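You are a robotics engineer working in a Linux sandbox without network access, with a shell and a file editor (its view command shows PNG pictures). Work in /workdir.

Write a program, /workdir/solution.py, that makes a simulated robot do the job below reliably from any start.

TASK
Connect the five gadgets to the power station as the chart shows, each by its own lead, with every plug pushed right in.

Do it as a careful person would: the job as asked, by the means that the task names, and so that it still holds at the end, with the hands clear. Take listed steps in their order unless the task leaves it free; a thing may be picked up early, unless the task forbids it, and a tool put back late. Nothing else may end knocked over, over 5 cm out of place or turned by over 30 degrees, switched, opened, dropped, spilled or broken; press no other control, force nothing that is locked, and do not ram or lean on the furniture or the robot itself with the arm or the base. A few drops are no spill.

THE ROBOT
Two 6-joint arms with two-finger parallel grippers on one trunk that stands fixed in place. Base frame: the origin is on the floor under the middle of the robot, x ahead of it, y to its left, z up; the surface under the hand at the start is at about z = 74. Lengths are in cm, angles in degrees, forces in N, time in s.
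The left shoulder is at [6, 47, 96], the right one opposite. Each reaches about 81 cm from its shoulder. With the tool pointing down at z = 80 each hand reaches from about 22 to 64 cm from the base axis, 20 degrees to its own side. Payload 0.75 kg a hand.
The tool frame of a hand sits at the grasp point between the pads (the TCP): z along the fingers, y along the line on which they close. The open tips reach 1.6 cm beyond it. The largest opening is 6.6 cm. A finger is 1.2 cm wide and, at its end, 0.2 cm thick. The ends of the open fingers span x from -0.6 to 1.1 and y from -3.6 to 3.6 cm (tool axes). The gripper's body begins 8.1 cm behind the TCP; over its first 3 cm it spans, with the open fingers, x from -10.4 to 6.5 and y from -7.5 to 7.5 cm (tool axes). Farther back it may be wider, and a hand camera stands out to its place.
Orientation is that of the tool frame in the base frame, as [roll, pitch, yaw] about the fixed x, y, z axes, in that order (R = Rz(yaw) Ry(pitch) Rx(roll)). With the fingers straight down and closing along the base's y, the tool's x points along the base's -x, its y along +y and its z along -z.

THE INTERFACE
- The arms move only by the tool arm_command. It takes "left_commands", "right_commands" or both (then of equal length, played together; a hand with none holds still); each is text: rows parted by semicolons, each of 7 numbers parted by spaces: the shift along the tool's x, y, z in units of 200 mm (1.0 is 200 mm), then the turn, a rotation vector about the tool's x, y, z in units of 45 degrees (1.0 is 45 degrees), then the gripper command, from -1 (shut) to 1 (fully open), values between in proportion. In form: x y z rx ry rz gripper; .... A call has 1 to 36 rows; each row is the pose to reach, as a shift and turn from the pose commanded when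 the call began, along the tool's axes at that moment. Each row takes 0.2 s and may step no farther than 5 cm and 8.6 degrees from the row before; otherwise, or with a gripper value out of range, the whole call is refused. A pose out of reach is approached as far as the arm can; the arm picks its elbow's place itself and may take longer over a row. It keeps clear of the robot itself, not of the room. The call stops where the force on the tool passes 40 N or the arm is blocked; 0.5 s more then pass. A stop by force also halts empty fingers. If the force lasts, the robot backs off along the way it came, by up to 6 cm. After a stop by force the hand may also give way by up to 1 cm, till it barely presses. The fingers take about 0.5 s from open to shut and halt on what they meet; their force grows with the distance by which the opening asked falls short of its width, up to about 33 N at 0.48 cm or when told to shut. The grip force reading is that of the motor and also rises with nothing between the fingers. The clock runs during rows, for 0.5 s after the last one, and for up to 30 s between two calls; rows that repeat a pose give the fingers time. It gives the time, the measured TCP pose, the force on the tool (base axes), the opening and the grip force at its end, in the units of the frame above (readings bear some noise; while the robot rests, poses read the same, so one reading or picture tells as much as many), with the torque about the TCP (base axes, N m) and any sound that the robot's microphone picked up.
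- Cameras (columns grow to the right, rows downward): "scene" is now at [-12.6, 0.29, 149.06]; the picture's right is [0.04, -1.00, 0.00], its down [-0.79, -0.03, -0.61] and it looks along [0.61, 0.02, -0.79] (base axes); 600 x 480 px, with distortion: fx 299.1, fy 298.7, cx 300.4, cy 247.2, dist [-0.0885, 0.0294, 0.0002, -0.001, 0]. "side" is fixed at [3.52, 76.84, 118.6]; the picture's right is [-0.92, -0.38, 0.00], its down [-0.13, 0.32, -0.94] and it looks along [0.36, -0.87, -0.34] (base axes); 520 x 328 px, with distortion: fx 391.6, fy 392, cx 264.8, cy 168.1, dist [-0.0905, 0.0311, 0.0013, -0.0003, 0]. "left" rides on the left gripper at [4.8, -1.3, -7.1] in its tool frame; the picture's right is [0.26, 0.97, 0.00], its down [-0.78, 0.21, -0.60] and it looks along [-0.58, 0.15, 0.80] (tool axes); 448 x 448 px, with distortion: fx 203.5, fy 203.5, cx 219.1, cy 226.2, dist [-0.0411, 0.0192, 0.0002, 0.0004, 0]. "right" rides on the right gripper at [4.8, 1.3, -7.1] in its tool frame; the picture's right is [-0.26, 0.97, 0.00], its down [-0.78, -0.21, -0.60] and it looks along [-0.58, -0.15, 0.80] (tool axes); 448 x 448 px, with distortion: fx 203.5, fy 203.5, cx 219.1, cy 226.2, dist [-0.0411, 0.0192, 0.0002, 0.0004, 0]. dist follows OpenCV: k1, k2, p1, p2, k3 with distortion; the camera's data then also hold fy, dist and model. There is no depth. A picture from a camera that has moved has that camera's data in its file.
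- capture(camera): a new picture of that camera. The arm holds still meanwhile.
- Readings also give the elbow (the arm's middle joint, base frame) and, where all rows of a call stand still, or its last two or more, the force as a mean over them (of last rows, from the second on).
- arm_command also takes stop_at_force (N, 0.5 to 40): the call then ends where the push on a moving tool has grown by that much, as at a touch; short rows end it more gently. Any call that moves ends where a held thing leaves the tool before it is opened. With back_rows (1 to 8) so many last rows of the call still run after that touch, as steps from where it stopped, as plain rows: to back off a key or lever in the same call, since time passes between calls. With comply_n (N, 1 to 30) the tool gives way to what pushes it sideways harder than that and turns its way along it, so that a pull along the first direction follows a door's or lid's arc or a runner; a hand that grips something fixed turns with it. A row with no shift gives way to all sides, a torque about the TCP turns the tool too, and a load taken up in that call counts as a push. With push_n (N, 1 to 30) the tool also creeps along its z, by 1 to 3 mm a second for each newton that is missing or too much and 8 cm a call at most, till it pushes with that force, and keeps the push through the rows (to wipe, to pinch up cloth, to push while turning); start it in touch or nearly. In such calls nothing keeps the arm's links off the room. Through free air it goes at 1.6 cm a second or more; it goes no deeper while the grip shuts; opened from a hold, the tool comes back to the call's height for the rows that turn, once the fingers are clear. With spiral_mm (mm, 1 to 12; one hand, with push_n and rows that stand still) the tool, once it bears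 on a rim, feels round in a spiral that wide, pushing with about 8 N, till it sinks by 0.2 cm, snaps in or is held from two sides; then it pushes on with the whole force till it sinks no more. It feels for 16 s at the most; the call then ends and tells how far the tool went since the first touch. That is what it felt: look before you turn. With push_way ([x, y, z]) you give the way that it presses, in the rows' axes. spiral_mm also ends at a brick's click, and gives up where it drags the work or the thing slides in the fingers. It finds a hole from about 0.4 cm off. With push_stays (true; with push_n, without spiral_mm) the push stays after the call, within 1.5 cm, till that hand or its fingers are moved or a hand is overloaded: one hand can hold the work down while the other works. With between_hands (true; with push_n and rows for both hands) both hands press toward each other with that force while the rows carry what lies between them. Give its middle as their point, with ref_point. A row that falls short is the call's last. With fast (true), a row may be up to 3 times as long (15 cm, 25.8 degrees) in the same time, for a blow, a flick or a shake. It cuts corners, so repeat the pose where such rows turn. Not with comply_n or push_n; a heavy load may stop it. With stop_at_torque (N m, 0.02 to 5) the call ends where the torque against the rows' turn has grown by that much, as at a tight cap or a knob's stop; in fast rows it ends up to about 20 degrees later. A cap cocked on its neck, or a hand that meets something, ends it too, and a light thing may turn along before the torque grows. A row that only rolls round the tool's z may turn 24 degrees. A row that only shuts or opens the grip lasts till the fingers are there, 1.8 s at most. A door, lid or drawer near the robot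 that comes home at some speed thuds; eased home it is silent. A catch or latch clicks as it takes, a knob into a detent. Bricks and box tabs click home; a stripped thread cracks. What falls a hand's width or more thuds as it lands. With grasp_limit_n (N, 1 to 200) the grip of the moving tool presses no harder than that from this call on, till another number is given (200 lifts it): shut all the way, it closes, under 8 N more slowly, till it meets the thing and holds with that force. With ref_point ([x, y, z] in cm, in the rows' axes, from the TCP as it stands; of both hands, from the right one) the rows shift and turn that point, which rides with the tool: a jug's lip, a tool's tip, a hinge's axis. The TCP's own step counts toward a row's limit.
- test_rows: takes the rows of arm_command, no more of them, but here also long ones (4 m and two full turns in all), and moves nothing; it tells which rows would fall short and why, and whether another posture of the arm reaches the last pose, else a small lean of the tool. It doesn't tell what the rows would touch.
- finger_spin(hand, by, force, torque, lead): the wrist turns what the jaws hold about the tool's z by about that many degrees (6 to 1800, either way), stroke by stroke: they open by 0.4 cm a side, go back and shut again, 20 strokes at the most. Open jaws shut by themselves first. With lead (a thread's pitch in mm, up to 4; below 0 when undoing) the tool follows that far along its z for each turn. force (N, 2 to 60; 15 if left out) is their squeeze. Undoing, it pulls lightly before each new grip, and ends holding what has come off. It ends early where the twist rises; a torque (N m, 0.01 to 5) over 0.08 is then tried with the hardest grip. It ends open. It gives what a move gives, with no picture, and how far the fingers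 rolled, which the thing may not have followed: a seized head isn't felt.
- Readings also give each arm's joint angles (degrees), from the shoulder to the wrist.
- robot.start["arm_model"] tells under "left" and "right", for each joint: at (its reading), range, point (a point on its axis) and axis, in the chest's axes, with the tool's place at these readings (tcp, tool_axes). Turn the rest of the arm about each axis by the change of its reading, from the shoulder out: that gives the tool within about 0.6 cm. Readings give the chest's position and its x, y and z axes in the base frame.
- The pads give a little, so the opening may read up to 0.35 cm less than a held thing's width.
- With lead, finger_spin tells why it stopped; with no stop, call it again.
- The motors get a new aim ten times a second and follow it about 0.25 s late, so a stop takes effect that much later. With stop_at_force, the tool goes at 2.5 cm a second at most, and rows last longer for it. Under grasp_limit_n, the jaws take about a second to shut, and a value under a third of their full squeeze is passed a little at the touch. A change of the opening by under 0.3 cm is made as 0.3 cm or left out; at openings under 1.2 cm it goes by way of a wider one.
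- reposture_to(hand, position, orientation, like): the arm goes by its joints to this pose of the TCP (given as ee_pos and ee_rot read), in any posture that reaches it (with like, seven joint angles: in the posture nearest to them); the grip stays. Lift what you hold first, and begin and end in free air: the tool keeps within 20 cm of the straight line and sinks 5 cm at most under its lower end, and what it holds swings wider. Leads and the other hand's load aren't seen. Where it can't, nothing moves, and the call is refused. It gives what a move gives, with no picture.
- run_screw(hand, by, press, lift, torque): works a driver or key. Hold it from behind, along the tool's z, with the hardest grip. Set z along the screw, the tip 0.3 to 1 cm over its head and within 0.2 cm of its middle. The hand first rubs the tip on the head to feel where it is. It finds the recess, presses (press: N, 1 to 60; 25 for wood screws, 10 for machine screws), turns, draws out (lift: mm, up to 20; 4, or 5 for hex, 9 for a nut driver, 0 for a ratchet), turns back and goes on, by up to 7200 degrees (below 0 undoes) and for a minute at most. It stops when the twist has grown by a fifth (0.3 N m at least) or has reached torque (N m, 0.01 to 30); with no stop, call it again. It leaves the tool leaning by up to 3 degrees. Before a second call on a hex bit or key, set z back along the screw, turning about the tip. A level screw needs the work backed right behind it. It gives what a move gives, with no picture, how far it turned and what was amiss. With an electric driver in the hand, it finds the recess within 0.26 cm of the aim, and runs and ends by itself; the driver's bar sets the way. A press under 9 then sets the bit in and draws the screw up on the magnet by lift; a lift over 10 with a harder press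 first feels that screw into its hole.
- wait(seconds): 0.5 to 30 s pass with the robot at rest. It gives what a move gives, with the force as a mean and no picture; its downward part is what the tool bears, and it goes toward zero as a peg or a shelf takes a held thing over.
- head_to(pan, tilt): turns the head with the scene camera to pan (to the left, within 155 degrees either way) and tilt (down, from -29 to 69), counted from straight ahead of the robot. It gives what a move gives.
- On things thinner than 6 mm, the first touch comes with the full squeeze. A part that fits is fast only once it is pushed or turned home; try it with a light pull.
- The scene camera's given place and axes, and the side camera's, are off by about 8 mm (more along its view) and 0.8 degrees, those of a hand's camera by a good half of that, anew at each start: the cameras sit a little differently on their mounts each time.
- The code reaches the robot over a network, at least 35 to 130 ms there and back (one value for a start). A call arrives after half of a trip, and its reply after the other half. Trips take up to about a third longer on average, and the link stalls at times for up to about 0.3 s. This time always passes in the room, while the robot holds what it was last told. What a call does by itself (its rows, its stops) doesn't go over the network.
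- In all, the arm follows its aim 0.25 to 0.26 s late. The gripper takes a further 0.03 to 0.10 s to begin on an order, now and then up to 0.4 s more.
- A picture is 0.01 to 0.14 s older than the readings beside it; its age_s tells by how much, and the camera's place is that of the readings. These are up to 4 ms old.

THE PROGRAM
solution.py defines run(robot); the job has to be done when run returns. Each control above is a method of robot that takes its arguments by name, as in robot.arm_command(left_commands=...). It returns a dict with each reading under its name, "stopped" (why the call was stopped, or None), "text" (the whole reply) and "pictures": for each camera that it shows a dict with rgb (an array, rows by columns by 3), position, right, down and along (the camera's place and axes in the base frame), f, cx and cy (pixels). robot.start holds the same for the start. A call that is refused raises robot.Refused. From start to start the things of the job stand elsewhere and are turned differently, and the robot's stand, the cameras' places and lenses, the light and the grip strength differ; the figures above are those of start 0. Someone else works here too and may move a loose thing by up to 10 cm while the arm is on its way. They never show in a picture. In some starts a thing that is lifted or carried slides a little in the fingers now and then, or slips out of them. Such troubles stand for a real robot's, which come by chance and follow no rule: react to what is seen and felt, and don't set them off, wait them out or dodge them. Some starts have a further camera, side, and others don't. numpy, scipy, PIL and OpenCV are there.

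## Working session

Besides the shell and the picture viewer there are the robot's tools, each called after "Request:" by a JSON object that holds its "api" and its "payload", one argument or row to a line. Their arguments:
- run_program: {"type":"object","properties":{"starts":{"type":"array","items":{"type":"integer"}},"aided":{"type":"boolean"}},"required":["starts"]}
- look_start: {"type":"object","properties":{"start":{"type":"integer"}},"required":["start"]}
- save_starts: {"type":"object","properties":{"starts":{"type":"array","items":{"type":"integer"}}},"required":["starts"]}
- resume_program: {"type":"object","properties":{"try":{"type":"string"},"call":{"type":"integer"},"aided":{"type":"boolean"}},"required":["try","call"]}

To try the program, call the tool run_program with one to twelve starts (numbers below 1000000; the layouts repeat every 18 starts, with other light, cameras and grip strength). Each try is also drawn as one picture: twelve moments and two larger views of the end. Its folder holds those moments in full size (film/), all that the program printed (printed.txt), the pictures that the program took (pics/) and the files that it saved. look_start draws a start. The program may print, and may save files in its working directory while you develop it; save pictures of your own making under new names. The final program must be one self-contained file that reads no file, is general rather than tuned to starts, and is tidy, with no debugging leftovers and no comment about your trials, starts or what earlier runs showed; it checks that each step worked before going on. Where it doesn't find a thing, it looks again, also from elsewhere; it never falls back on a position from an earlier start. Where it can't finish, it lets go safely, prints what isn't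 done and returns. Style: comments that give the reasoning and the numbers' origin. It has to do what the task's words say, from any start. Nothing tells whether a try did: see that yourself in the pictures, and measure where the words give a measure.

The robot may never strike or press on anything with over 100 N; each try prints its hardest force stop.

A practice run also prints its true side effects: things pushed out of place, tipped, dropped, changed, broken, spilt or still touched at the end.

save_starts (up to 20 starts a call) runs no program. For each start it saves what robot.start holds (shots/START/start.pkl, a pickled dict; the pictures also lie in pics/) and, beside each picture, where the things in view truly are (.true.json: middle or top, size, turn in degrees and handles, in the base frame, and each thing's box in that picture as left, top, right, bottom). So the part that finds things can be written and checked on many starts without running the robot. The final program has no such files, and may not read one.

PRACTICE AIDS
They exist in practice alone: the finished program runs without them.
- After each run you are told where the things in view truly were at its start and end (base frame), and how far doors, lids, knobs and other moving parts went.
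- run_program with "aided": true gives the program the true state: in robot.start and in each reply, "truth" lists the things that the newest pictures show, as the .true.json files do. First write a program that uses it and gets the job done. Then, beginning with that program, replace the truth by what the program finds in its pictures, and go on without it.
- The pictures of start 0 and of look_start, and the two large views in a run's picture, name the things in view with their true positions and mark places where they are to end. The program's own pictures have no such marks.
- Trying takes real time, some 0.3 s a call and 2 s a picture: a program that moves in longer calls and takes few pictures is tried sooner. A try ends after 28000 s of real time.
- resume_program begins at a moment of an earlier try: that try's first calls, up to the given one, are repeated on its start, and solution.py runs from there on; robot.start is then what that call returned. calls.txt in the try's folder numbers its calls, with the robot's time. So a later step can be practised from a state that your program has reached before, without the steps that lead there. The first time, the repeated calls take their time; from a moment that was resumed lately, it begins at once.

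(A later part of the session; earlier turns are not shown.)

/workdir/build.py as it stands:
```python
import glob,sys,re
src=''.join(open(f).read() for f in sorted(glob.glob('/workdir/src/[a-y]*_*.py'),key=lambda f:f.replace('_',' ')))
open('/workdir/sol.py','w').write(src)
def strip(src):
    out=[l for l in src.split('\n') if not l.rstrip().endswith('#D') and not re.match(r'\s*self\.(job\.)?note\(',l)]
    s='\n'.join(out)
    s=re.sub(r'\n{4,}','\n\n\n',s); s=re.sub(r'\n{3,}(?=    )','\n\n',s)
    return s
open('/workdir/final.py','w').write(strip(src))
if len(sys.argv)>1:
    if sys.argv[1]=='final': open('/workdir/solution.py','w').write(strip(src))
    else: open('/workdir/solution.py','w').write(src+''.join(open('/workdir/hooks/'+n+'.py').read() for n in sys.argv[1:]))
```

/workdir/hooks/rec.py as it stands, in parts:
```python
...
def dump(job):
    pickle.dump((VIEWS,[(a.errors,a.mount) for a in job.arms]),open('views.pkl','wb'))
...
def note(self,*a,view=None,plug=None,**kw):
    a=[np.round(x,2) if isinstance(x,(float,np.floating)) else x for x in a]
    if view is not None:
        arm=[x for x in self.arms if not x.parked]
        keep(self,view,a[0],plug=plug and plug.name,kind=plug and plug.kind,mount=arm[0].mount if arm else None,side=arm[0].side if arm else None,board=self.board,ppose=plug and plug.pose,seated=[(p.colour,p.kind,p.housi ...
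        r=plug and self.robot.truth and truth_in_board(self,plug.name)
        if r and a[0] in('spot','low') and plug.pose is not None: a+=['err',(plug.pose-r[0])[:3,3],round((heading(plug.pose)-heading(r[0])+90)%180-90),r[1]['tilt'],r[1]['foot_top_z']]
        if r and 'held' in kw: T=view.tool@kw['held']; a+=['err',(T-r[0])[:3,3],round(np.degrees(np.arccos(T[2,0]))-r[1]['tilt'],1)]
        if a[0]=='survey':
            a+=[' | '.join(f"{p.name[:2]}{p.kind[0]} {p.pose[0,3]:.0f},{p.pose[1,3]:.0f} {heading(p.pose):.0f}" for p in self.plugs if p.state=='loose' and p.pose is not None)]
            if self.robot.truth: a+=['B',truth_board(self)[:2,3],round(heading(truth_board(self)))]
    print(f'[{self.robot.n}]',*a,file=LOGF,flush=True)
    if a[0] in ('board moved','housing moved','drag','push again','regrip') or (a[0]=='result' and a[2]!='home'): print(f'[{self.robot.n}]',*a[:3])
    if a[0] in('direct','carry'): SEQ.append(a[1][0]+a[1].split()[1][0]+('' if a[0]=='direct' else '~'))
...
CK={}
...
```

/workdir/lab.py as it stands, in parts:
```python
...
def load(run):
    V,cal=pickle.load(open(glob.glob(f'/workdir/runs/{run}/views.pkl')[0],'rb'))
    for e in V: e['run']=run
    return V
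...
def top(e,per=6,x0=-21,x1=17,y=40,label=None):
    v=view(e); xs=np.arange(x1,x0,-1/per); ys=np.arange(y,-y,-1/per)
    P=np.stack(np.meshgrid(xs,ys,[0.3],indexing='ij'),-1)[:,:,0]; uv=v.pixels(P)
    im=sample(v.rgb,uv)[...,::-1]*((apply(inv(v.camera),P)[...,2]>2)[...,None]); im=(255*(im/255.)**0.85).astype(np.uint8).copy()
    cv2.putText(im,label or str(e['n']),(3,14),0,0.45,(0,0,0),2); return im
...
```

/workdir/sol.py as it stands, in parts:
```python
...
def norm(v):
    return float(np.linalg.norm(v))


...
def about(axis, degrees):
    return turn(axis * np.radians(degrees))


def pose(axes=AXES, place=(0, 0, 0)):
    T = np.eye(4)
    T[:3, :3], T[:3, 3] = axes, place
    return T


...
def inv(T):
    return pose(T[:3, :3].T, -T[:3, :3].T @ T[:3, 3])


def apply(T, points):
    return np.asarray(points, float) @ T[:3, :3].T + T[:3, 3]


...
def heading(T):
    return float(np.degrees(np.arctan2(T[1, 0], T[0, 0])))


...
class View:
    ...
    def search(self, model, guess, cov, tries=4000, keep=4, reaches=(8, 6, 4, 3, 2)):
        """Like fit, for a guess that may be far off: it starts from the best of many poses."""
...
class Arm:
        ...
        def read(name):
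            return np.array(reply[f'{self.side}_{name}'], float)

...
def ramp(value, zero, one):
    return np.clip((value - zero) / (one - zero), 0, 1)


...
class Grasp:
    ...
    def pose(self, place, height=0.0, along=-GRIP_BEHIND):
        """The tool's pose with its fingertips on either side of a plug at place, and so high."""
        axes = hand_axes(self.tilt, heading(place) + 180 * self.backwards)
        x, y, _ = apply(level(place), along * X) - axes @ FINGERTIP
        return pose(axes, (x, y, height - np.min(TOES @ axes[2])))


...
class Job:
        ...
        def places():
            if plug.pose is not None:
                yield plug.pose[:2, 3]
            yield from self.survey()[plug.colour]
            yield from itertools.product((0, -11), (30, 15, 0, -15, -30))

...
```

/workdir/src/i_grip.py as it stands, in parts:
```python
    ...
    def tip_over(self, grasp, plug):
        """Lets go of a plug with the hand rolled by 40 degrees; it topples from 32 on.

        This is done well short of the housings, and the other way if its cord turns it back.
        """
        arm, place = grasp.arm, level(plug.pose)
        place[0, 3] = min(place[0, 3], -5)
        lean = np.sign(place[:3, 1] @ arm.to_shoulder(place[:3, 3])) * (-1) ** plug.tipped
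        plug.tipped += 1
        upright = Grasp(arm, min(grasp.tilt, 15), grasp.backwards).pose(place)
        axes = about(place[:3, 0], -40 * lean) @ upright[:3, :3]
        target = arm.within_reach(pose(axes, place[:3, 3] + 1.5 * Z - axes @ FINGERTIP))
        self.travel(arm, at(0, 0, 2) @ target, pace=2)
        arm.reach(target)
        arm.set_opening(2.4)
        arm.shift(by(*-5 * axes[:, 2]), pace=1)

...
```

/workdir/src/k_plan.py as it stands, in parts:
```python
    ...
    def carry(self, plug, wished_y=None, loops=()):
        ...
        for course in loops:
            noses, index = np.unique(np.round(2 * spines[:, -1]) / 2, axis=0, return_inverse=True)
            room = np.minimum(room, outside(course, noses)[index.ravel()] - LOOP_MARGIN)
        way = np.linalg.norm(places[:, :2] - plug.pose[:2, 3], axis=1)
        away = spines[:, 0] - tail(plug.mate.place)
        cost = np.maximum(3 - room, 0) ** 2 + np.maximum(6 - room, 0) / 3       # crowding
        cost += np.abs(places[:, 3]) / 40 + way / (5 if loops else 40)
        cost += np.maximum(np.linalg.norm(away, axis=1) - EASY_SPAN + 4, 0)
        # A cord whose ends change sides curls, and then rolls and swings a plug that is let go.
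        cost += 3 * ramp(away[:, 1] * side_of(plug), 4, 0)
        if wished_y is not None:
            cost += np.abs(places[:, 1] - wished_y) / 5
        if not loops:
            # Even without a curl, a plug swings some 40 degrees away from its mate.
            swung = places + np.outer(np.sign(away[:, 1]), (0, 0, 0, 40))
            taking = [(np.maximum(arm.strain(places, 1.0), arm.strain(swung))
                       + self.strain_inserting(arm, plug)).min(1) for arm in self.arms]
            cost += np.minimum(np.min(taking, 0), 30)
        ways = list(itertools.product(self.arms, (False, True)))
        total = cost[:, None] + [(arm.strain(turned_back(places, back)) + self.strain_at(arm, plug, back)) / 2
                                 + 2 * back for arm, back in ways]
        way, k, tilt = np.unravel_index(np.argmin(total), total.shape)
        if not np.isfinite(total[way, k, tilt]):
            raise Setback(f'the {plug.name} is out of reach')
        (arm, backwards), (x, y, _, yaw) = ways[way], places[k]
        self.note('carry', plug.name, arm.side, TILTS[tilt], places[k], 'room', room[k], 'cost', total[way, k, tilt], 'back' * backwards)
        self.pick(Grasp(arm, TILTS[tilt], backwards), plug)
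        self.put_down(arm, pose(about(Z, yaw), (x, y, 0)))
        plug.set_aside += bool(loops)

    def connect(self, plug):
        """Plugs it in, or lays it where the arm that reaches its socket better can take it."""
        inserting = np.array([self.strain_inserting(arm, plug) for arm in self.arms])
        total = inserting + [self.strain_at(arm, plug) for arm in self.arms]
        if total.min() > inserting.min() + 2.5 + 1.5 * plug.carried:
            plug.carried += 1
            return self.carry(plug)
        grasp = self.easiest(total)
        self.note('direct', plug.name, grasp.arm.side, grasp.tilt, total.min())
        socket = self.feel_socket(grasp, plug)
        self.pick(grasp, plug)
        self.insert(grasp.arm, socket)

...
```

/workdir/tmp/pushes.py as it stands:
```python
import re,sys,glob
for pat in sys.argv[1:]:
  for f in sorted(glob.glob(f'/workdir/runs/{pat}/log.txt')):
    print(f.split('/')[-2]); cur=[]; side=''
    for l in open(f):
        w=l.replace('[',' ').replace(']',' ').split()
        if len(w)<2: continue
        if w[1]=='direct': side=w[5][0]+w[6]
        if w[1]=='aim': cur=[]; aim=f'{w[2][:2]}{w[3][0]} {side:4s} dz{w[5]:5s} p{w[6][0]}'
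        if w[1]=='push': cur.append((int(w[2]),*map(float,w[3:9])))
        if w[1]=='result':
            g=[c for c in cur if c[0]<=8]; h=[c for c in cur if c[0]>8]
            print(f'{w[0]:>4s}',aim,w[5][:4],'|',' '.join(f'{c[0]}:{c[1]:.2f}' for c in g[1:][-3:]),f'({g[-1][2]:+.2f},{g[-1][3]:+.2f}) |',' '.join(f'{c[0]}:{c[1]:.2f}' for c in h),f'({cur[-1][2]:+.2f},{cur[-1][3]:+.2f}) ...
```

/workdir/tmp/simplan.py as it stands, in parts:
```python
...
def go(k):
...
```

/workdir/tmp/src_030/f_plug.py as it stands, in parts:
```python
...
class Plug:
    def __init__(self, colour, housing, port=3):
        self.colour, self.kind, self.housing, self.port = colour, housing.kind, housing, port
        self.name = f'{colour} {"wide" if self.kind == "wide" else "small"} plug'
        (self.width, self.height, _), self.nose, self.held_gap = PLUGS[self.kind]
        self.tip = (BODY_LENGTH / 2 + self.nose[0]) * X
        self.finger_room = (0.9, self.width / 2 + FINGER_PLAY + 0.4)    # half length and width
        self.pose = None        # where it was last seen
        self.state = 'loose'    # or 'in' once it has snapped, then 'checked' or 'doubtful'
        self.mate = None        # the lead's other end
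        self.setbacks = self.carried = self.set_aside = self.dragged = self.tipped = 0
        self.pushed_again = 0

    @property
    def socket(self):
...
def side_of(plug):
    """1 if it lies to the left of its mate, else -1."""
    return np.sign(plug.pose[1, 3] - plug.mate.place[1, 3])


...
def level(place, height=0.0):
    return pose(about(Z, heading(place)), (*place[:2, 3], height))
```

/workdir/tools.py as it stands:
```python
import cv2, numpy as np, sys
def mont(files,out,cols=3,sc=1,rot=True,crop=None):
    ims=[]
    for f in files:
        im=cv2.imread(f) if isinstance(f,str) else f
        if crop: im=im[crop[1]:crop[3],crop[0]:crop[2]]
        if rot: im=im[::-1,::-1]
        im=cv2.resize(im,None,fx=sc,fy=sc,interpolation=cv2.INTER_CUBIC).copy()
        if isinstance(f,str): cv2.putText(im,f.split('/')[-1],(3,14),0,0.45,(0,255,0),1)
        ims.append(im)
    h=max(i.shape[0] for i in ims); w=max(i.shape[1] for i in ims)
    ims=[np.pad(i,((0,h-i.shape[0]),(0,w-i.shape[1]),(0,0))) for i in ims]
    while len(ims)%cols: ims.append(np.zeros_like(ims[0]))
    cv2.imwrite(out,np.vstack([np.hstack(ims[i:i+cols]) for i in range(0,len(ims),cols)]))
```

```bash
cd /workdir && cat > tmp/tp2.py <<'E'
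from lab import *
# tp2.py per cols RUN:A:B ...
ims=[]
for a in sys.argv[3:]:
    r,A,B=a.split(':'); ims+=[top(e,int(sys.argv[1])) for e in load(r) if e['tag']=='survey' and int(A)<=e['n']<=int(B)]
mont(ims,'tmp/b.png',int(sys.argv[2]),1,rot=False)
E
./py tmp/tp2.py 5 4 030_start10:515:720 030_start11:515:580 030_start30:560:600
```

```text
(no output)
```

View /workdir/tmp/b.png

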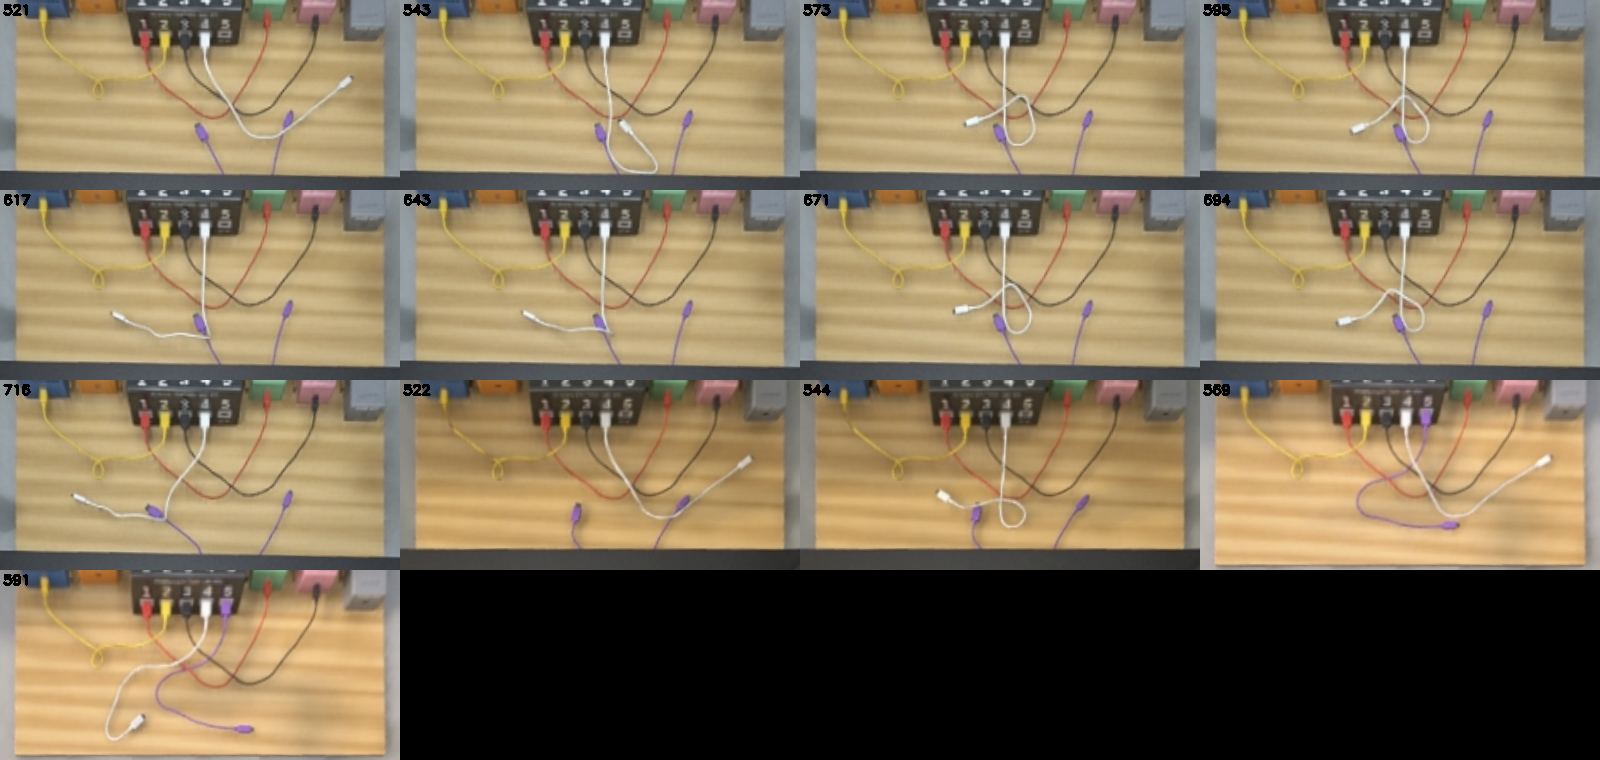

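```bash
cd /workdir && cat tmp/sw.py && cat tmp/simplan.py
```

```text
from lab import *
import re,os
for pat in sys.argv[1:]:
 for f in sorted(glob.glob(f'runs/{pat}/log.txt')):
    run=f.split('/')[1]; V=load(run); L=open(f).read()
    for m in re.finditer(r'\[(\d+)\] carry (\w+ \w+ plug) (\w+) (\d+) \[(.*?)\]',L):
        n=int(m[1]); p=[float(x) for x in m[5].split()]
        nxt=L[m.end():]; ck=re.search(r'\[(\d+)\] CK',nxt)
        if 'Setback' in nxt[:ck.start()]: continue
        e=[e for e in V if e['tag']=='survey' and e['n']>int(ck[1])]
        if not e: continue
        e=e[0]; B=inv(e['tboard']); mate=m[2].replace('wide','X').replace('small','wide').replace('X','small')
        if m[2] not in e['truth'] or mate not in e['truth']: continue
        t=e['truth'][m[2]]; q=apply(B,t['centre']); o=apply(B,e['truth'][mate]['centre'])
        s=re.search(r'survey.*'+m[2][:2]+('w' if 'wide' in m[2] else '[fb]')+r' (\S+) (\S+)',nxt)
        print(run[4:],n,m[2][:-5],m[3][0],'set',p[0],p[1],p[3],'-> %.0f %.0f z%.2f yaw'%tuple(q),s and s[2],round(t['yaw']+90),'mate %.0f %.0f'%tuple(o[:2]),'bearing %.0f span %.0f'%(np.degrees(np.arctan2(*(q-o)[1::-1])),norm((q-o)[:2])))
# dry run of the planner on ideal states
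from lab import *
class R: pass
def go(k):
    st=pickle.load(open(f'shots/{k}/start.pkl','rb')); r=R(); r.start=st; job=Job(r)
    import json; t=json.load(open(glob.glob(f'shots/{k}/pics/*scene*.true.json')[0])); t=t if isinstance(t,list) else t['things']
    b=[x for x in t if x['name']=='purple wide plug'][0]; job.board=pose(about(Z,(b['yaw']+180)%180-90),(*np.subtract(b['centre'][:2],(.93,2.9)),74.9))
    H={h.name:h for h in job.kit.housings}
    for p,(c,g) in enumerate([('red','fan'),('yellow','speaker'),('black','night light'),('white','clock'),('purple','battery')]):
        a,b_=Plug(c,H['station'],p+1),Plug(c,H[g]); a.mate,b_.mate=b_,a; job.plugs+=[a,b_]
    for p in job.plugs: p.pose=at(0.93,[y for c,kd,y in HOME if c==p.colour and kd==p.kind][0],0.4)
    out=[]; cur={}
    def pick(g,plug): cur.update(p=plug,s=f'{plug.name[0]}{plug.name.split()[1][0]}{g.arm.side[0].upper()}{g.tilt}'+'b'*g.backwards)
    def put(arm,place): cur['p'].pose=place; out.append(cur['s']+f'>{place[0,3]:.0f},{place[1,3]:.0f},{heading(place):.0f}')
    job.feel_socket=lambda *a: None
    def ins(arm,s): p=cur['p']; p.pose=p.home; p.state='home'; out.append(cur['s'])
    job.pick,job.put_down,job.insert=pick,put,ins
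    for _ in range(20):
        w=[p for p in job.plugs if p.state!='home']
        if not w: break
        pts=np.vstack([np.vstack([cord_course(p.pose,p.mate.pose),apply(p.pose,np.outer(SPINE,X))[:,:2]]) for p in job.plugs])
        from scipy.spatial import cKDTree; tr=cKDTree(pts); job.room=lambda P: tr.query(P)[0]-0.4
        plug,act=job.next_step(w); act(plug)
    print(k,job.board[:2,3].round(0),*out)
for k in sys.argv[1:]: go(int(k))
```

```bash
cd /workdir && cat > tmp/sw2.py <<'E'
from lab import *
import re,os
D=[]
for pat in sys.argv[1:]:
 for f in sorted(glob.glob(f'runs/{pat}/log.txt')):
    run=f.split('/')[1]; V=load(run); L=open(f).read()
    for m in re.finditer(r'\[(\d+)\] carry (\w+ \w+ plug) (\w+) (\d+) \[(.*?)\]',L):
        n=int(m[1]); p=[float(x) for x in m[5].split()]
        nxt=L[m.end():]; ck=re.search(r'\[(\d+)\] CK',nxt)
        if 'Setback' in nxt[:ck.start()]: continue
        e=[e for e in V if e['tag']=='survey' and e['n']>int(ck[1])]
        sp=[e for e in V if e['tag']=='spot' and e['n']>int(ck[1]) and e['plug']==m[2] and e['ppose'] is not None]
        if not e or not sp: continue
        e=e[0]; B=inv(e['tboard']); mate=m[2].replace('wide','X').replace('small','wide').replace('X','small')
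        if m[2] not in e['truth'] or mate not in e['truth']: continue
        t=e['truth'][m[2]]; q=apply(B,t['centre']); o=apply(B,e['truth'][mate]['centre'])
        h=heading(sp[0]['ppose']); ty=t['yaw']+90; ty=ty+180*round((h-ty)/180); my=(e['truth'][mate]['yaw']+90+90)%180-90
        D.append(dict(run=run,n=n,name=m[2],set=(p[0],p[1],p[3]),got=(q[0],q[1],ty),top=t['foot_top_z'][1]-74.9,mate=(o[0],o[1],my),mz=o[2]))
pickle.dump(D,open('tmp/sw.pkl','wb'))
for d in sorted(D,key=lambda d:(d['name'],d['set'][1])):
    print(d['run'][1:3]+d['run'][9:],d['name'][0]+d['name'].split()[1][0],'%.0f,%.0f,%.0f'%d['set'],'> %.0f,%.0f,%.0f'%d['got'],'t%.1f'%d['top'],'m %.0f,%.0f,%.0f'%d['mate'],end=' | ')
E
./py tmp/sw2.py '027*' '030*'
```

```text
3015 bs -5,-12,0 > -5,-12,-36 t1.2 m -1,16,40 | 3030 bs -5,-12,0 > -5,-12,-31 t1.2 m -2,16,45 | 2715 bs -6,-11,0 > -6,-12,-32 t1.2 m -3,16,45 | 276 bs -6,-9,-30 > -6,-9,-33 t1.3 m -1,16,29 | 306 bs -6,-8,-30 > -6,-9,-32 t1.3 m -1,16,31 | 3017 bs -8,-6,-45 > -8,-6,-46 t1.3 m -1,16,17 | 277 bs 1,-4,15 > 1,-3,10 t1.3 m 1,16,36 | 271 bs -15,-3,75 > -15,-2,28 t1.4 m -4,14,28 | 279 bs 1,-3,0 > 1,-3,-5 t1.2 m -0,16,27 | 3014 bs 0,-3,0 > 0,-3,-6 t1.3 m -1,16,35 | 3010 bs 1,-2,0 > 1,-3,-2 t1.2 m -1,16,36 | 3011 bs 1,-2,0 > 1,-3,-3 t1.2 m -0,16,30 | 3020 bs 1,-2,0 > 2,-3,-3 t1.2 m -0,16,30 | 278 bs 1,-2,0 > 1,-2,-2 t1.2 m 0,16,28 | 2715 bs -15,10,0 > -15,10,-24 t1.2 m -2,17,-12 | 271 bs -3,14,0 > -3,14,6 t1.2 m 0,16,-2 | 2715 bs -5,14,0 > -5,14,3 t1.2 m -1,16,-9 | 276 bs -4,14,0 > -4,13,4 t1.2 m -0,16,-5 | 278 bs -4,14,0 > -4,13,5 t1.2 m 1,16,-2 | 279 bs -4,14,0 > -4,14,4 t1.2 m -0,16,-5 | 3010 bs -4,14,0 > -4,13,7 t1.2 m -1,16,-3 | 3011 bs -4,14,0 > -4,14,6 t1.2 m -0,16,-4 | 3014 bs -5,14,0 > -5,14,3 t1.2 m -1,16,-7 | 3015 bs -5,14,0 > -5,14,4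 t1.2 m -1,16,-7 | 3017 bs -4,14,0 > -4,14,6 t1.2 m -1,16,-5 | 3020 bs -4,14,0 > -4,14,6 t1.2 m -1,16,-4 | 3030 bs -7,14,0 > -7,14,4 t1.2 m -2,16,-10 | 306 bs -4,14,0 > -4,14,5 t1.2 m -1,16,-5 | 279 bw -7,6,0 > -7,6,4 t0.9 m 1,-3,-9 | 278 ps -8,-20,0 > -8,-20,-33 t0.9 m 1,3,27 | 279 ps -8,-20,0 > -8,-20,-31 t0.9 m 0,2,27 | 3010 ps -8,-20,0 > -8,-20,-33 t0.9 m 1,2,30 | 3011 ps -8,-20,0 > -8,-20,-31 t1.0 m 0,2,30 | 3020 ps -8,-20,0 > -8,-20,-32 t1.0 m 1,2,28 | 3015 ps -11,-18,-15 > -10,-18,-48 t0.8 m 7,-5,0 | 3017 ps -11,-18,-15 > -10,-18,-47 t0.8 m 7,-5,0 | 2715 ps -15,-17,-15 > -14,-18,-53 t0.9 m 7,-5,1 | 3014 ps -11,-14,0 > -11,-14,-28 t1.0 m 1,3,11 | 277 ps -12,-14,0 > -11,-15,143 t1.0 m 1,3,8 | 276 ps -8,-12,-45 > -8,-13,-61 t0.8 m 7,-4,1 | 277 ps -1,-12,-30 > -1,-11,9 t1.0 m -11,1,67 | 2715 ps -14,-7,0 > -14,-8,-50 t0.8 m 0,3,-10 | 276 ps -14,-7,0 > -14,-8,-46 t0.8 m 0,3,-8 | 3030 ps -13,-7,0 > -13,-8,-43 t0.8 m 0,3,-8 | 271 ps -13,-6,0 > -12,-7,-42 t0.8 m 0,3,-9 | 3015 ps -13,-6,0 > -13,-7,-44 t0.8 m -0,3,-10 | 3017 ps -13,-6,0 > -13,-8,-46 t0.8 m 0,3,-9 | 306 ps -13,-6,0 > -12,-7,-43 t0.8 m -0,3,-10 | 3014 ps 3,-6,0 > 3,-6,1 t1.1 m -10,9,43 | 277 pw -12,-4,0 > -12,-4,-3 t0.9 m -12,-14,-34 | 279 pw -12,4,-75 > -12,3,-27 t1.2 m -8,-19,-53 | 278 pw -12,4,0 > -12,4,28 t0.9 m -8,-20,-42 | 3010 pw -12,4,0 > -12,5,32 t0.9 m -8,-20,-42 | 3011 pw -10,6,-75 > -10,5,-24 t1.1 m -8,-19,-60 | 3020 pw -10,6,-75 > -9,5,-23 t1.1 m -8,-19,-61 | 3014 pw -12,6,-60 > -12,7,-15 t1.0 m -11,-14,-51 | 271 rw -7,-2,0 > -7,-2,31 t1.1 m 12,-13,-1 | 276 rw -8,-2,0 > -7,-1,33 t1.2 m 12,-13,0 | 306 rw -8,-2,0 > -7,-1,35 t1.2 m 12,-13,0 | 2715 rw -7,0,-60 > -7,-0,-1 t1.2 m 12,-13,0 | 3017 rw -8,0,-15 > -7,1,38 t1.2 m 12,-13,0 | 3010 rw -2,2,0 > -1,3,50 t0.9 m 12,-13,2 | 278 rw -1,3,0 > -1,3,46 t0.9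 m 12,-13,-1 | 3014 rw -1,5,0 > -1,5,32 t1.0 m 12,-13,0 | 279 rw -2,7,0 > -2,7,49 t0.9 m 12,-13,0 | 3011 rw -1,8,0 > -1,8,46 t0.9 m 12,-13,0 | 3020 rw -1,8,0 > -1,8,45 t0.9 m 12,-13,0 | 3015 rw -1,10,0 > -1,10,47 t1.1 m 12,-13,0 | 3030 rw -6,11,0 > -6,11,50 t1.0 m 12,-13,1 | 276 ws -15,-20,-45 > -15,-20,-37 t1.0 m -14,-15,-33 | 306 ws -15,-14,-60 > -15,-14,-89 t0.8 m 7,-1,0 | 271 ws -15,-14,-45 > -16,-14,-83 t0.8 m 7,-1,-1 | 3014 ws -10,-12,-45 > -10,-13,-35 t0.9 m 7,-1,0 | 3017 ws -15,-12,-60 > -15,-12,-87 t0.8 m 7,-1,0 | 277 ws 3,-6,-30 > 6,-6,3 t0.9 m 7,-1,2 | 3014 ws 3,-6,-30 > 3,-6,3 t0.9 m 7,-1,0 | 3014 ws 3,-6,-30 > 3,-6,-1 t0.8 m 7,-1,0 | 3010 ws -11,-6,0 > -8,-5,44 t1.3 m 7,-1,1 | 3014 ws -9,-6,-30 > -6,-6,11 t1.0 m 7,-1,0 | 3014 ws -11,-4,0 > -8,-5,37 t1.2 m 7,-1,0 | 278 ws -10,6,0 > -11,7,80 t0.8 m 7,-1,0 | 3010 ws -9,6,0 > -7,5,108 t1.0 m 7,-1,1 | 279 ws -8,10,0 > -8,10,61 t0.9 m 7,-1,0 | 3010 ws -10,12,30 > -9,8,114 t0.8 m 7,-1,1 | 3011 ws -6,12,0 > -6,11,54 t1.3 m 7,-1,0 | 3020 ws -6,12,0 > -6,11,53 t1.3 m 7,-1,0 | 3015 ws -5,12,0 > -6,12,63 t1.0 m 7,-1,1 | 2715 ws -15,13,0 > -15,12,-55 t1.3 m 7,-1,0 | 3010 ws -9,13,30 > -9,11,104 t0.9 m 7,-1,1 | 3030 ws -14,14,0 > -14,13,-44 t1.4 m 7,-1,1 | 3015 ws -12,14,15 > -12,14,94 t0.9 m 7,-1,1 | 3010 ws -9,16,15 > -9,16,46 t1.3 m 7,-1,1 | 3010 ws -8,26,15 > -7,24,35 t1.3 m 7,-1,1 | 271 ww -15,-14,-60 > -15,-15,-11 t0.9 m -2,-29,-14 | 276 ww -15,-14,-60 > -15,-15,-11 t1.0 m -2,-29,-16 | 306 ww -14,-14,-60 > -13,-15,-12 t1.1 m -1,-29,-15 | 3030 yw -7,27,0 > -7,27,1 t0.9 m -2,24,12 | 
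```

```bash
cd /workdir && cat > tmp/ela.py <<'E'
from lab import *
D=pickle.load(open('tmp/sw.pkl','rb'))
def nat(mate,places,sense,N=12,L=37.5+2.2):
    # places: n x 2 ; returns heading at the plug, bending force
    a=np.array(mate[:2])-2.2*np.array([np.cos(np.radians(mate[2])),np.sin(np.radians(mate[2]))])
    s=(np.arange(N)+0.5)/N
    # curvature vanishes at the free end: modes sin((k+1/2) pi s)
    M=np.array([np.sin((k+.5)*np.pi*s) for k in range(4)]); w=(np.arange(4)+.5)**2
    c=np.zeros((len(places),4)); c[:,0]=sense*2.5
    for it in range(40):
        th=np.radians(mate[2])+np.pi+c@M
        miss=places-a-L/N*np.stack([np.cos(th).sum(1),np.sin(th).sum(1)],1)
        J=L/N*np.stack([-np.sin(th)@M.T,np.cos(th)@M.T],1)
        rhs=miss+np.einsum('nik,nk->ni',J,c)
        lam=np.linalg.solve((J/w)@J.transpose(0,2,1)+1e-2*np.eye(2),rhs[...,None])[...,0]
        c+=0.4*(np.einsum('nik,ni->nk',J,lam)/w-c)
    th=np.radians(mate[2])+np.pi+c@np.array([np.sin((k+.5)*np.pi) for k in range(4)])
    return (np.degrees(th)+180)%360-180,np.linalg.norm(lam,axis=1)
START={n:y for n,y in zip(('yw','ys','bw','bs','pw','ps','rw','rs','ww','ws'),(30,24,16,10,3,-3,-10,-16,-24,-30))}
for d in sorted(D,key=lambda d:(d['name'],d['set'][1])):
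    k=d['name'][0]+d['name'].split()[1][0]
    if d['mz']<1.5: continue
    h,f=nat(d['mate'],np.array([d['got'][:2]]),1 if k[1]=='s' else -1)
    print(k,'%.0f,%.0f,%.0f'%d['set'],'> %.0f'%d['got'][2],'nat %.0f f%.2f'%(h[0],f[0]),end=' | ')
print()
for x in (-15,-12,-9,-6,-3,0,3):
    print(x,nat((7,-1,0),np.array([(x,y) for y in range(-25,0,3)]),1)[0].round())
E
./py tmp/ela.py
```

```text
ps -11,-18,-15 > -48 nat -34 f0.10 | ps -11,-18,-15 > -47 nat -33 f0.10 | ps -15,-17,-15 > -53 nat -49 f0.10 | ps -8,-12,-45 > -61 nat -14 f0.12 | rw -7,-2,0 > 31 nat 35 f0.11 | rw -8,-2,0 > 33 nat 39 f0.11 | rw -8,-2,0 > 35 nat 39 f0.10 | rw -7,0,-60 > -1 nat 37 f0.10 | rw -8,0,-15 > 38 nat 41 f0.10 | rw -2,2,0 > 50 nat 23 f0.09 | rw -1,3,0 > 46 nat 20 f0.09 | rw -1,5,0 > 32 nat 25 f0.09 | rw -2,7,0 > 49 nat 35 f0.08 | rw -1,8,0 > 46 nat 34 f0.07 | rw -1,8,0 > 45 nat 33 f0.07 | rw -1,10,0 > 47 nat 40 f0.07 | rw -6,11,0 > 50 nat 59 f0.06 | ws -15,-14,-60 > -89 nat -53 f0.10 | ws -15,-14,-45 > -83 nat -54 f0.10 | ws -10,-12,-45 > -35 nat -28 f0.11 | ws -15,-12,-60 > -87 nat -51 f0.11 | ws 3,-6,-30 > 3 nat 55 f0.10 | ws 3,-6,-30 > 3 nat 50 f0.11 | ws 3,-6,-30 > -1 nat 50 f0.11 | ws -11,-6,0 > 44 nat -15 f0.14 | ws -9,-6,-30 > 11 nat -4 f0.13 | ws -11,-4,0 > 37 nat -13 f0.14 | ws -10,6,0 > 80 nat -64 f0.17 | ws -9,6,0 > 108 nat -41 f0.18 | ws -8,10,0 > 61 nat 111 f0.31 | ws -10,12,30 > 114 nat -66 f0.18 | ws -6,12,0 > 54 nat 113 f0.31 | ws -6,12,0 > 53 nat 114 f0.31 | ws -5,12,0 > 63 nat 116 f0.33 | ws -15,13,0 > -55 nat -106 f0.16 | ws -9,13,30 > 104 nat 114 f0.34 | ws -14,14,0 > -44 nat -105 f0.16 | ws -12,14,15 > 94 nat 121 f0.58 | ws -9,16,15 > 46 nat 108 f0.53 | ws -8,26,15 > 35 nat 91 f2.43 | 
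-15 [-73. -66. -60. -55. -52. -51. -51. -54. -59.]
-12 [-62. -54. -48. -43. -39. -37. -37. -39. -45.]
-9 [-52. -44. -37. -31. -26. -23. -21. -22. -27.]
-6 [-43. -35. -27. -20. -13.  -8.  -4.  -2.  -4.]
-3 [-36. -26. -17.  -9.  -1.   7.  15.  22.  29.]
0 [-29. -19.  -9.   0.  10.  20.  32.  46.  68.]
3 [-23. -13.  -2.   8.  19.  31.  44.  60.  80.]
```

```bash
cd /workdir && cat > tmp/moves.py <<'E'
from lab import *
import re
for pat in sys.argv[1:]:
 for f in sorted(glob.glob(f'runs/{pat}/log.txt')):
    run=f.split('/')[1]; V=load(run); L=open(f).read()
    acts=[(int(m[1]),m[3]) for m in re.finditer(r'\[(\d+)\] (carry|direct) (\w+)',L)]
    last={}; out=[]
    for e in V:
        for k,t in e['truth'].items():
            if 'lead' in k: continue
            if k in last:
                n0,c0=last[k]; d=norm(np.subtract(t['centre'],c0)[:2])
                cols={c for i,(n,c) in enumerate(acts) if n<=e['n'] and (i+1==len(acts) or acts[i+1][0]>=n0)}
                if d>0.9 and k.split()[0] not in cols: out.append(f"{n0}-{e['n']} {k} {d:.1f} {''.join(c[0] for c in cols)}")
            last[k]=(e['n'],t['centre'])
    print(run,out)
E
./py tmp/moves.py '030*'; python3 tmp/pushes.py '030*' | tail -30 | cut -c1-200
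```

```text
030_start10 ['339-343 purple wide plug 5.5 b', '701-716 purple wide plug 8.7 w']
030_start11 []
030_start14 ['188-203 purple small plug 7.0 r', '217-225 purple small plug 1.1 r', '225-229 purple small plug 5.8 r', '664-668 purple wide plug 1.3 w']
030_start15 ['559-574 purple small plug 2.7 w']
030_start17 ['558-573 purple small plug 1.7 w']
030_start20 []
030_start30 ['576-591 purple small plug 2.9 w']
030_start6 ['211-226 purple small plug 1.4 r']
 318 blw r22  dz0     p- home | 4:0.04 6:0.13 8:0.20 (-0.05,-0.04) | 15:0.33 18:0.80 (-0.06,+0.12)
 367 bls r15  dz0     p- home | 4:0.40 6:0.51 8:0.64 (+0.05,+0.04) | 15:1.07 (+0.04,+0.10)
 425 yew l17  dz0     p- home | 4:0.21 6:0.32 8:0.37 (-0.04,+0.15) | 15:0.58 18:0.64 21:1.06 (+0.05,-0.04)
 475 yes l15  dz0     p- home | 4:0.32 6:0.42 8:0.55 (-0.04,+0.03) | 15:0.93 (-0.04,+0.06)
 526 whw r15  dz0     p- home | 4:0.08 6:0.13 8:0.17 (+0.06,-0.01) | 15:0.35 18:0.47 21:0.78 (+0.02,+0.00)
 601 whs l15  dz0     p- home | 4:0.46 6:0.57 8:0.64 (-0.05,+0.03) | 15:0.77 18:1.15 (-0.08,+0.01)
 653 puw r15  dz0     p- home | 4:0.19 6:0.28 8:0.37 (+0.03,+0.02) | 15:0.50 18:0.91 (-0.00,+0.04)
 704 pus r15  dz0     p- home | 4:0.24 6:0.36 8:0.38 (-0.05,-0.04) | 15:0.56 18:0.88 (+0.05,+0.07)
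030_start30
 141 puw r15  dz0     p- home | 4:0.34 6:0.47 8:0.57 (-0.01,+0.03) | 15:0.71 18:1.12 (-0.03,+0.05)
 192 res r15  dz0     p- home | 4:0.49 6:0.70 8:0.78 (+0.02,+0.05) | 15:1.22 (+0.02,+0.09)
 265 rew l22  dz0     p- home | 4:0.01 6:0.16 8:0.18 (-0.05,-0.10) | 15:0.33 18:0.69 (+0.04,-0.05)
 341 blw r25  dz0     p- home | 4:0.12 6:0.23 8:0.27 (+0.05,-0.13) | 15:0.44 18:0.81 (-0.02,-0.08)
 390 bls r15  dz0     p- home | 4:0.49 6:0.68 8:0.80 (-0.05,+0.00) | 15:1.19 (-0.04,+0.14)
 463 yew l37  dz0     p- home | 4:0.29 6:0.42 8:0.55 (+0.04,+0.01) | 15:0.63 18:1.01 (+0.13,+0.03)
 514 yes l15  dz0     p- home | 4:0.32 6:0.35 8:0.40 (-0.03,+0.03) | 15:0.57 18:0.90 (+0.04,+0.02)
 564 whw r15  dz0     p- home | 4:0.12 6:0.18 8:0.25 (+0.04,+0.06) | 15:0.40 18:0.86 (+0.02,+0.02)
 645 whs l17  dz0     p- home | 4:0.14 6:0.19 8:0.20 (-0.08,+0.02) | 15:0.45 18:0.78 (+0.06,+0.01)
 695 pus r14  dz0     p- home | 4:0.31 6:0.36 8:0.41 (+0.08,-0.09) | 15:0.58 18:0.92 (+0.04,+0.02)
030_start6
 147 puw l36  dz0     p- home | 4:0.48 6:0.71 8:0.82 (+0.03,+0.14) | 15:0.89 18:1.05 21:1.43 (+0.04,+0.09)
 199 res r17  dz0     p- home | 4:0.46 6:0.53 8:0.58 (-0.06,-0.00) | 15:0.78 18:1.24 (-0.09,+0.03)
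 276 rew l15  dz0     p- home | 4:0.18 6:0.33 8:0.47 (+0.00,+0.05) | 15:0.66 18:1.01 (+0.04,+0.08)
 354 blw l15  dz0     p- home | 4:0.19 6:0.31 8:0.33 (-0.02,+0.05) | 15:0.49 18:0.80 21:0.94 (+0.04,+0.07)
 405 bls r15  dz0     p- home | 4:0.43 6:0.54 8:0.70 (+0.02,+0.01) | 15:0.78 18:1.20 (-0.04,+0.18)
 455 yew l15  dz0     p- home | 4:0.21 6:0.21 8:0.21 (-0.08,-0.04) | 15:0.59 18:0.97 (+0.04,+0.02)
 505 yes l15  dz0     p- home | 4:0.30 6:0.43 8:0.48 (+0.01,+0.03) | 15:0.59 18:0.90 (-0.01,+0.10)
 583 whw l32  dz0     p- home | 4:0.27 6:0.40 8:0.43 (-0.05,+0.02) | 15:0.65 18:1.08 (-0.00,-0.02)
 657 whs l16  dz0     p- home | 4:0.38 6:0.48 8:0.59 (-0.00,+0.03) | 15:1.00 (+0.01,+0.12)
 708 pus r15  dz0     p- home | 4:0.19 6:0.31 8:0.38 (+0.03,-0.02) | 15:0.56 18:0.90 (+0.05,+0.21)
```

```bash
cd /workdir && ./py tmp/tp2.py 5 4 030_start14:130:300 030_start10:250:400; grep -E "carry|direct" runs/030_start14/log.txt | sed -n 3,7p | cut -c1-90;  grep -E "carry|direct" runs/030_start10/log.txt | sed -n 6,9p | cut -c1-90
```

```text
[109] carry purple wide plug left 15 [-12.    6.5   0.  -60. ] room 2.61 cost 5.74 
[133] direct red small plug right 15 0.0
[183] carry red wide plug right 15 [-1.  5.  0.  0.] room 5.83 cost 0.45 
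[205] direct red wide plug left 15 0.0
[257] carry black small plug left 24 [ 0. -3.  0.  0.] room 2.81 cost 2.55 
[196] direct red wide plug left 15 0.15
[247] carry black small plug left 18 [ 1.  -2.5  0.   0. ] room 4.26 cost 1.6 
[269] direct black wide plug left 15 0.1
[319] direct black small plug right 15 0.0
```

View /workdir/tmp/b.png

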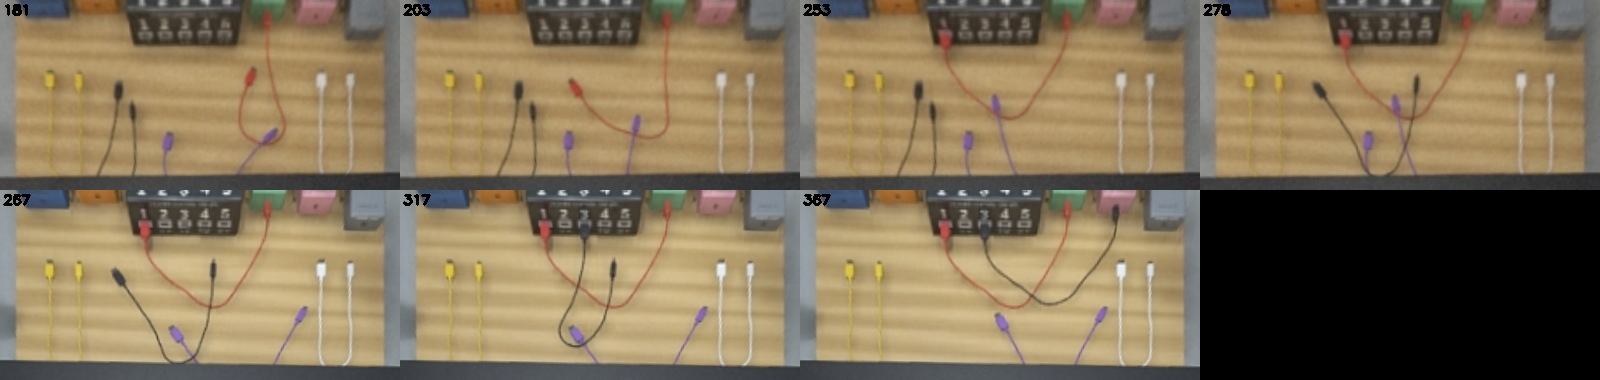

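```bash
cd /workdir && python3 - <<'E'
p='src/k_plan.py'; s=open(p).read()
s=s.replace('''        # A cord whose ends change sides curls, and then rolls and swings a plug that is let go.
        cost += 3 * ramp(away[:, 1] * side_of(plug), 4, 0)
''','''        # A cord whose ends change sides curls, and then rolls and swings a plug that is let go.
        # A loop under 9 cm wide does so too, unless its other end is free to give way.
        apart = away[:, 1] * side_of(plug)
        cost += 3 * ramp(apart, 4, 0) if plug.mate.state == 'loose' else 5 * ramp(apart, 9, 6)
        for earlier in plug.laid:       # where it has been laid before, that did not serve
            cost += 3 * ramp(np.linalg.norm(places[:, :2] - earlier, axis=1), 5, 2)
''')
s=s.replace('''            # Even without a curl, a plug swings some 40 degrees away from its mate.
            swung = places + np.outer(np.sign(away[:, 1]), (0, 0, 0, 40))
''','''            # Even without a curl, a plug swings up to some 40 degrees away from its mate.
            swung = places * (1, 1, 1, 0.75) + np.outer(np.sign(away[:, 1]), (0, 0, 0, 40))
''')
s=s.replace('''        plug.set_aside += bool(loops)
''','''        plug.laid.append((x, y))
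        plug.set_aside += bool(loops)
''')
s=s.replace("inserting.min() + 2.5 + 1.5 * plug.carried","inserting.min() + 2.5 + 3 * plug.carried")
open(p,'w').write(s)
p='src/f_plug.py'; s=open(p).read()
s=s.replace('''        self.pushed_again = 0
''','''        self.pushed_again = 0
        self.laid = []          # the places to which it has been carried
''')
open(p,'w').write(s)
p='src/i_grip.py'; s=open(p).read()
s=s.replace('''        arm, place = grasp.arm, level(plug.pose)
        place[0, 3] = min(place[0, 3], -5)
''','''        arm, (x, y, _) = grasp.arm, plug.pose[:3, 3]
        place = pose(about(Z, np.clip(heading(plug.pose), -20, 20)), (min(x, -5), y, 0))
''')
open(p,'w').write(s)
p='tmp/simplan.py'; s=open(p).read()
s=s.replace("def put(arm,place): cur['p'].pose=place; out.append(cur['s']+f'>{place[0,3]:.0f},{place[1,3]:.0f},{heading(place):.0f}')",
"""def put(arm,place):
        p=cur['p']; d=place[1,3]-p.mate.pose[1,3]; out.append(cur['s']+f'>{place[0,3]:.0f},{place[1,3]:.0f},{heading(place):.0f}')
        p.pose=pose(about(Z,0.75*heading(place)+35*np.sign(d)*(abs(d)>4)),place[:3,3])""").replace("'home'","'in'")
open(p,'w').write(s)
E
python3 build.py && time ./py tmp/simplan.py 0 1 2 3 4 5 7 8 9 10 12 14 15 16
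```

```text
0 [38. -2.] bsL15>-2,14,0 psR15>-8,-20,0 pwL15>-11,6,-75 rsR15 rwR15>0,4,0 rwL15 bsL15>1,-0,0 bwL15 bsR15 ywL15 ysL15 wwR15 wsR15>-1,-12,-45 wsL34 pwR12 psR15
1 [44.  4.] bsL15>-11,8,0 psL15>-14,-6,0 pwL37 rsR23 rwR15>-14,1,0 rwL15 bsL15>-15,-2,0 bwL15 bsR15 ywL15 ysL15 wwR15>-15,-11,-45 wwL22 wsR15>-15,-12,-15 wsL15 psR15
2 [38. -7.] bsL15>-2,14,0 psR15>-8,-20,0 pwR15>-11,6,-75 rsR15 rwR15>-2,8,0 rwL15 bsR23>3,-0,0 bwL15>-7,10,0 bwR15 bsR15 ywL18 ysL15 wwR15 wsR15>-7,9,0 wsL15 pwR12 psR15
3 [43.  3.] bsL15>-11,8,0 psL15>-13,-6,0 pwL15>-3,-0,0 pwR25 rsR15 rwR15>-9,1,0 rwL15 bsL15>-13,-0,0 bwL15 bsR15 ywL15 ysL15 wwR15>-11,-2,0 wwL23 wsR15>-13,-10,-15 wsL15 psR15
4 [43. -2.] bsL15>-11,8,0 psR15>-13,-6,0 pwR19 rsR15 rwR15>-11,1,0 rwL15 bsL15>-12,-0,0 bwL27 bsR15 ywL15 ysL15 wwR21 wsR15>-14,-12,-60 wsL25 psR15
5 [44. -6.] bsL15>-11,8,0 psR15>-14,-6,0 pwR15 rsR15 rwR15>-14,2,-15 rwL19 bsL15>-14,1,0 bwL15>-11,8,0 bwR26 bsR15 ywL30 ysL15 wwR15 wsR15>-13,6,0 wsL15 psR15
7 [38.  4.] bsL15>-2,14,0 psR15>-9,-20,0 pwL0>-13,4,0 rsR15 rwR15>-3,-2,0 rwL15 bsL15>-8,-9,0 bwL15 bsR15 ywL15 ysL15 wwR15>-10,-11,-60 wwL15 wsR15>0,-12,-30 wsL22 pwR6>3,-4,0 pwR16 psR15
8 [39. -1.] bsL15>-10,8,0 psR15>-9,-20,0 pwL3>-13,4,0 rsR15 rwR15>-1,3,0 rwL15 bsL15>0,-2,0 bwL15 bsR15 ywL15 ysL15 wwR15 wsR15>-12,-12,-75 wsL21 pwR5>3,-4,0 pwR15 psR15
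9 [39. -6.] bsL15>-10,8,0 psR15>-9,-20,0 pwR5>-13,4,0 rsR15 rwR15>0,8,0 rwL15 bsR15>3,-0,0 bwL15>-7,10,0 bwR15 bsR15 ywL18 ysL15 wwR15 wsR15>-9,10,0 wsL15 pwR12 psR15
10 [39. -0.] bsL15>-10,8,0 psR15>-9,-20,0 pwL1>-13,4,0 rsR15 rwR15>-1,2,0 rwL15 bsL15>0,-2,0 bwL15 bsR15 ywL15 ysL15 wwR17 wsR15>-12,-12,-75 wsL19 pwR5>3,-4,0 pwR15 psR15
12 [44. -7.] bsL15>-11,8,0 psR15>-14,-6,0 pwR15 rsR15 rwR15>-6,11,0 rwL23 bsR15>-14,1,0 bwL15>-11,8,0 bwR20 bsR15 ywL37 ysL15 wwR15 wsR15>-13,7,0 wsL16 psR15
14 [39. -2.] bsL15>-10,8,0 psR15>-9,-20,0 pwL7>-13,4,0 rsR15 rwR15>0,4,0 rwL15 bsL15>0,-0,0 bwL18 bsR15 ywL15 ysL15 wwR15 wsR15>-12,-12,-75 wsL24 pwR8>3,-4,0 pwR15 psR15
15 [43. -7.] bsL15>-11,8,0 psR15>-13,-6,0 pwR15 rsR15 rwR15>-4,10,0 rwL19 bsR15>2,0,0 bwL15>-8,10,0 bwR18 bsR15 ywL32 ysL15 wwR15 wsR15>-12,8,0 wsL15 psR15
16 [43. -0.] bsL15>-11,8,0 psR15>-14,-6,0 pwR26 rsR15 rwR15>-10,1,0 rwL15 bsL15>-13,0,0 bwL24 bsR15 ywL15 ysL15 wwR28 wsR15>-14,-12,-45 wsL20 psR15
real	0m50.344s
user	0m46.734s
sys	0m3.748s
```

```bash
cd /workdir && python3 - <<'E'
p='src/k_plan.py'; s=open(p).read()
s=s.replace('''        # A cord whose ends change sides curls, and then rolls and swings a plug that is let go.
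        # A loop under 9 cm wide does so too, unless its other end is free to give way.
        apart = away[:, 1] * side_of(plug)
        cost += 3 * ramp(apart, 4, 0) if plug.mate.state == 'loose' else 5 * ramp(apart, 9, 6)
''','''        # A cord whose ends change sides curls, and then rolls and swings a plug that is let go.
        # If its other end cannot give way, this is worst with the ends under 9 cm apart.
        apart = away[:, 1] * side_of(plug)
        if plug.mate.state == 'loose':
            cost += np.interp(apart, (0, 4), (3, 0))
        else:
            cost += np.interp(apart, (-12, -9, 5, 9), (8, 11, 11, 0))
''')
open(p,'w').write(s)
E
python3 build.py && ./py tmp/simplan.py 0 2 5 9 12 15 | sed 's/bsL15>.* ysL15/.../'
```

```text
0 [38. -2.] ... wwR15 wsR15>-1,-12,-45 wsL34 pwR12 psR15
2 [38. -7.] ... wwR15 wsR15>-8,10,-30 wsL15 pwR12 psR15
5 [44. -6.] ... wwR15 wsR15>-15,-12,-60 wsL34 psR15
9 [39. -6.] ... wwR15 wsR15>-12,-12,-75 wsL35 pwR12 psR15
12 [44. -7.] ... wwR15 wsR15>-13,12,0 wsL16 psR15
15 [43. -7.] ... wwR15 wsR15>-14,-12,-60 wsL37 psR15
```

```bash
cd /workdir && python3 build.py rec main && cp -r src tmp/src_031 && python3 -c "print([(s,s%18) for s in (1008,2017,3009,4036,5045,6055,7064,8073,9084,10095)])"
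```

```text
[(1008, 0), (2017, 1), (3009, 3), (4036, 4), (5045, 5), (6055, 7), (7064, 8), (8073, 9), (9084, 12), (10095, 15)]
```

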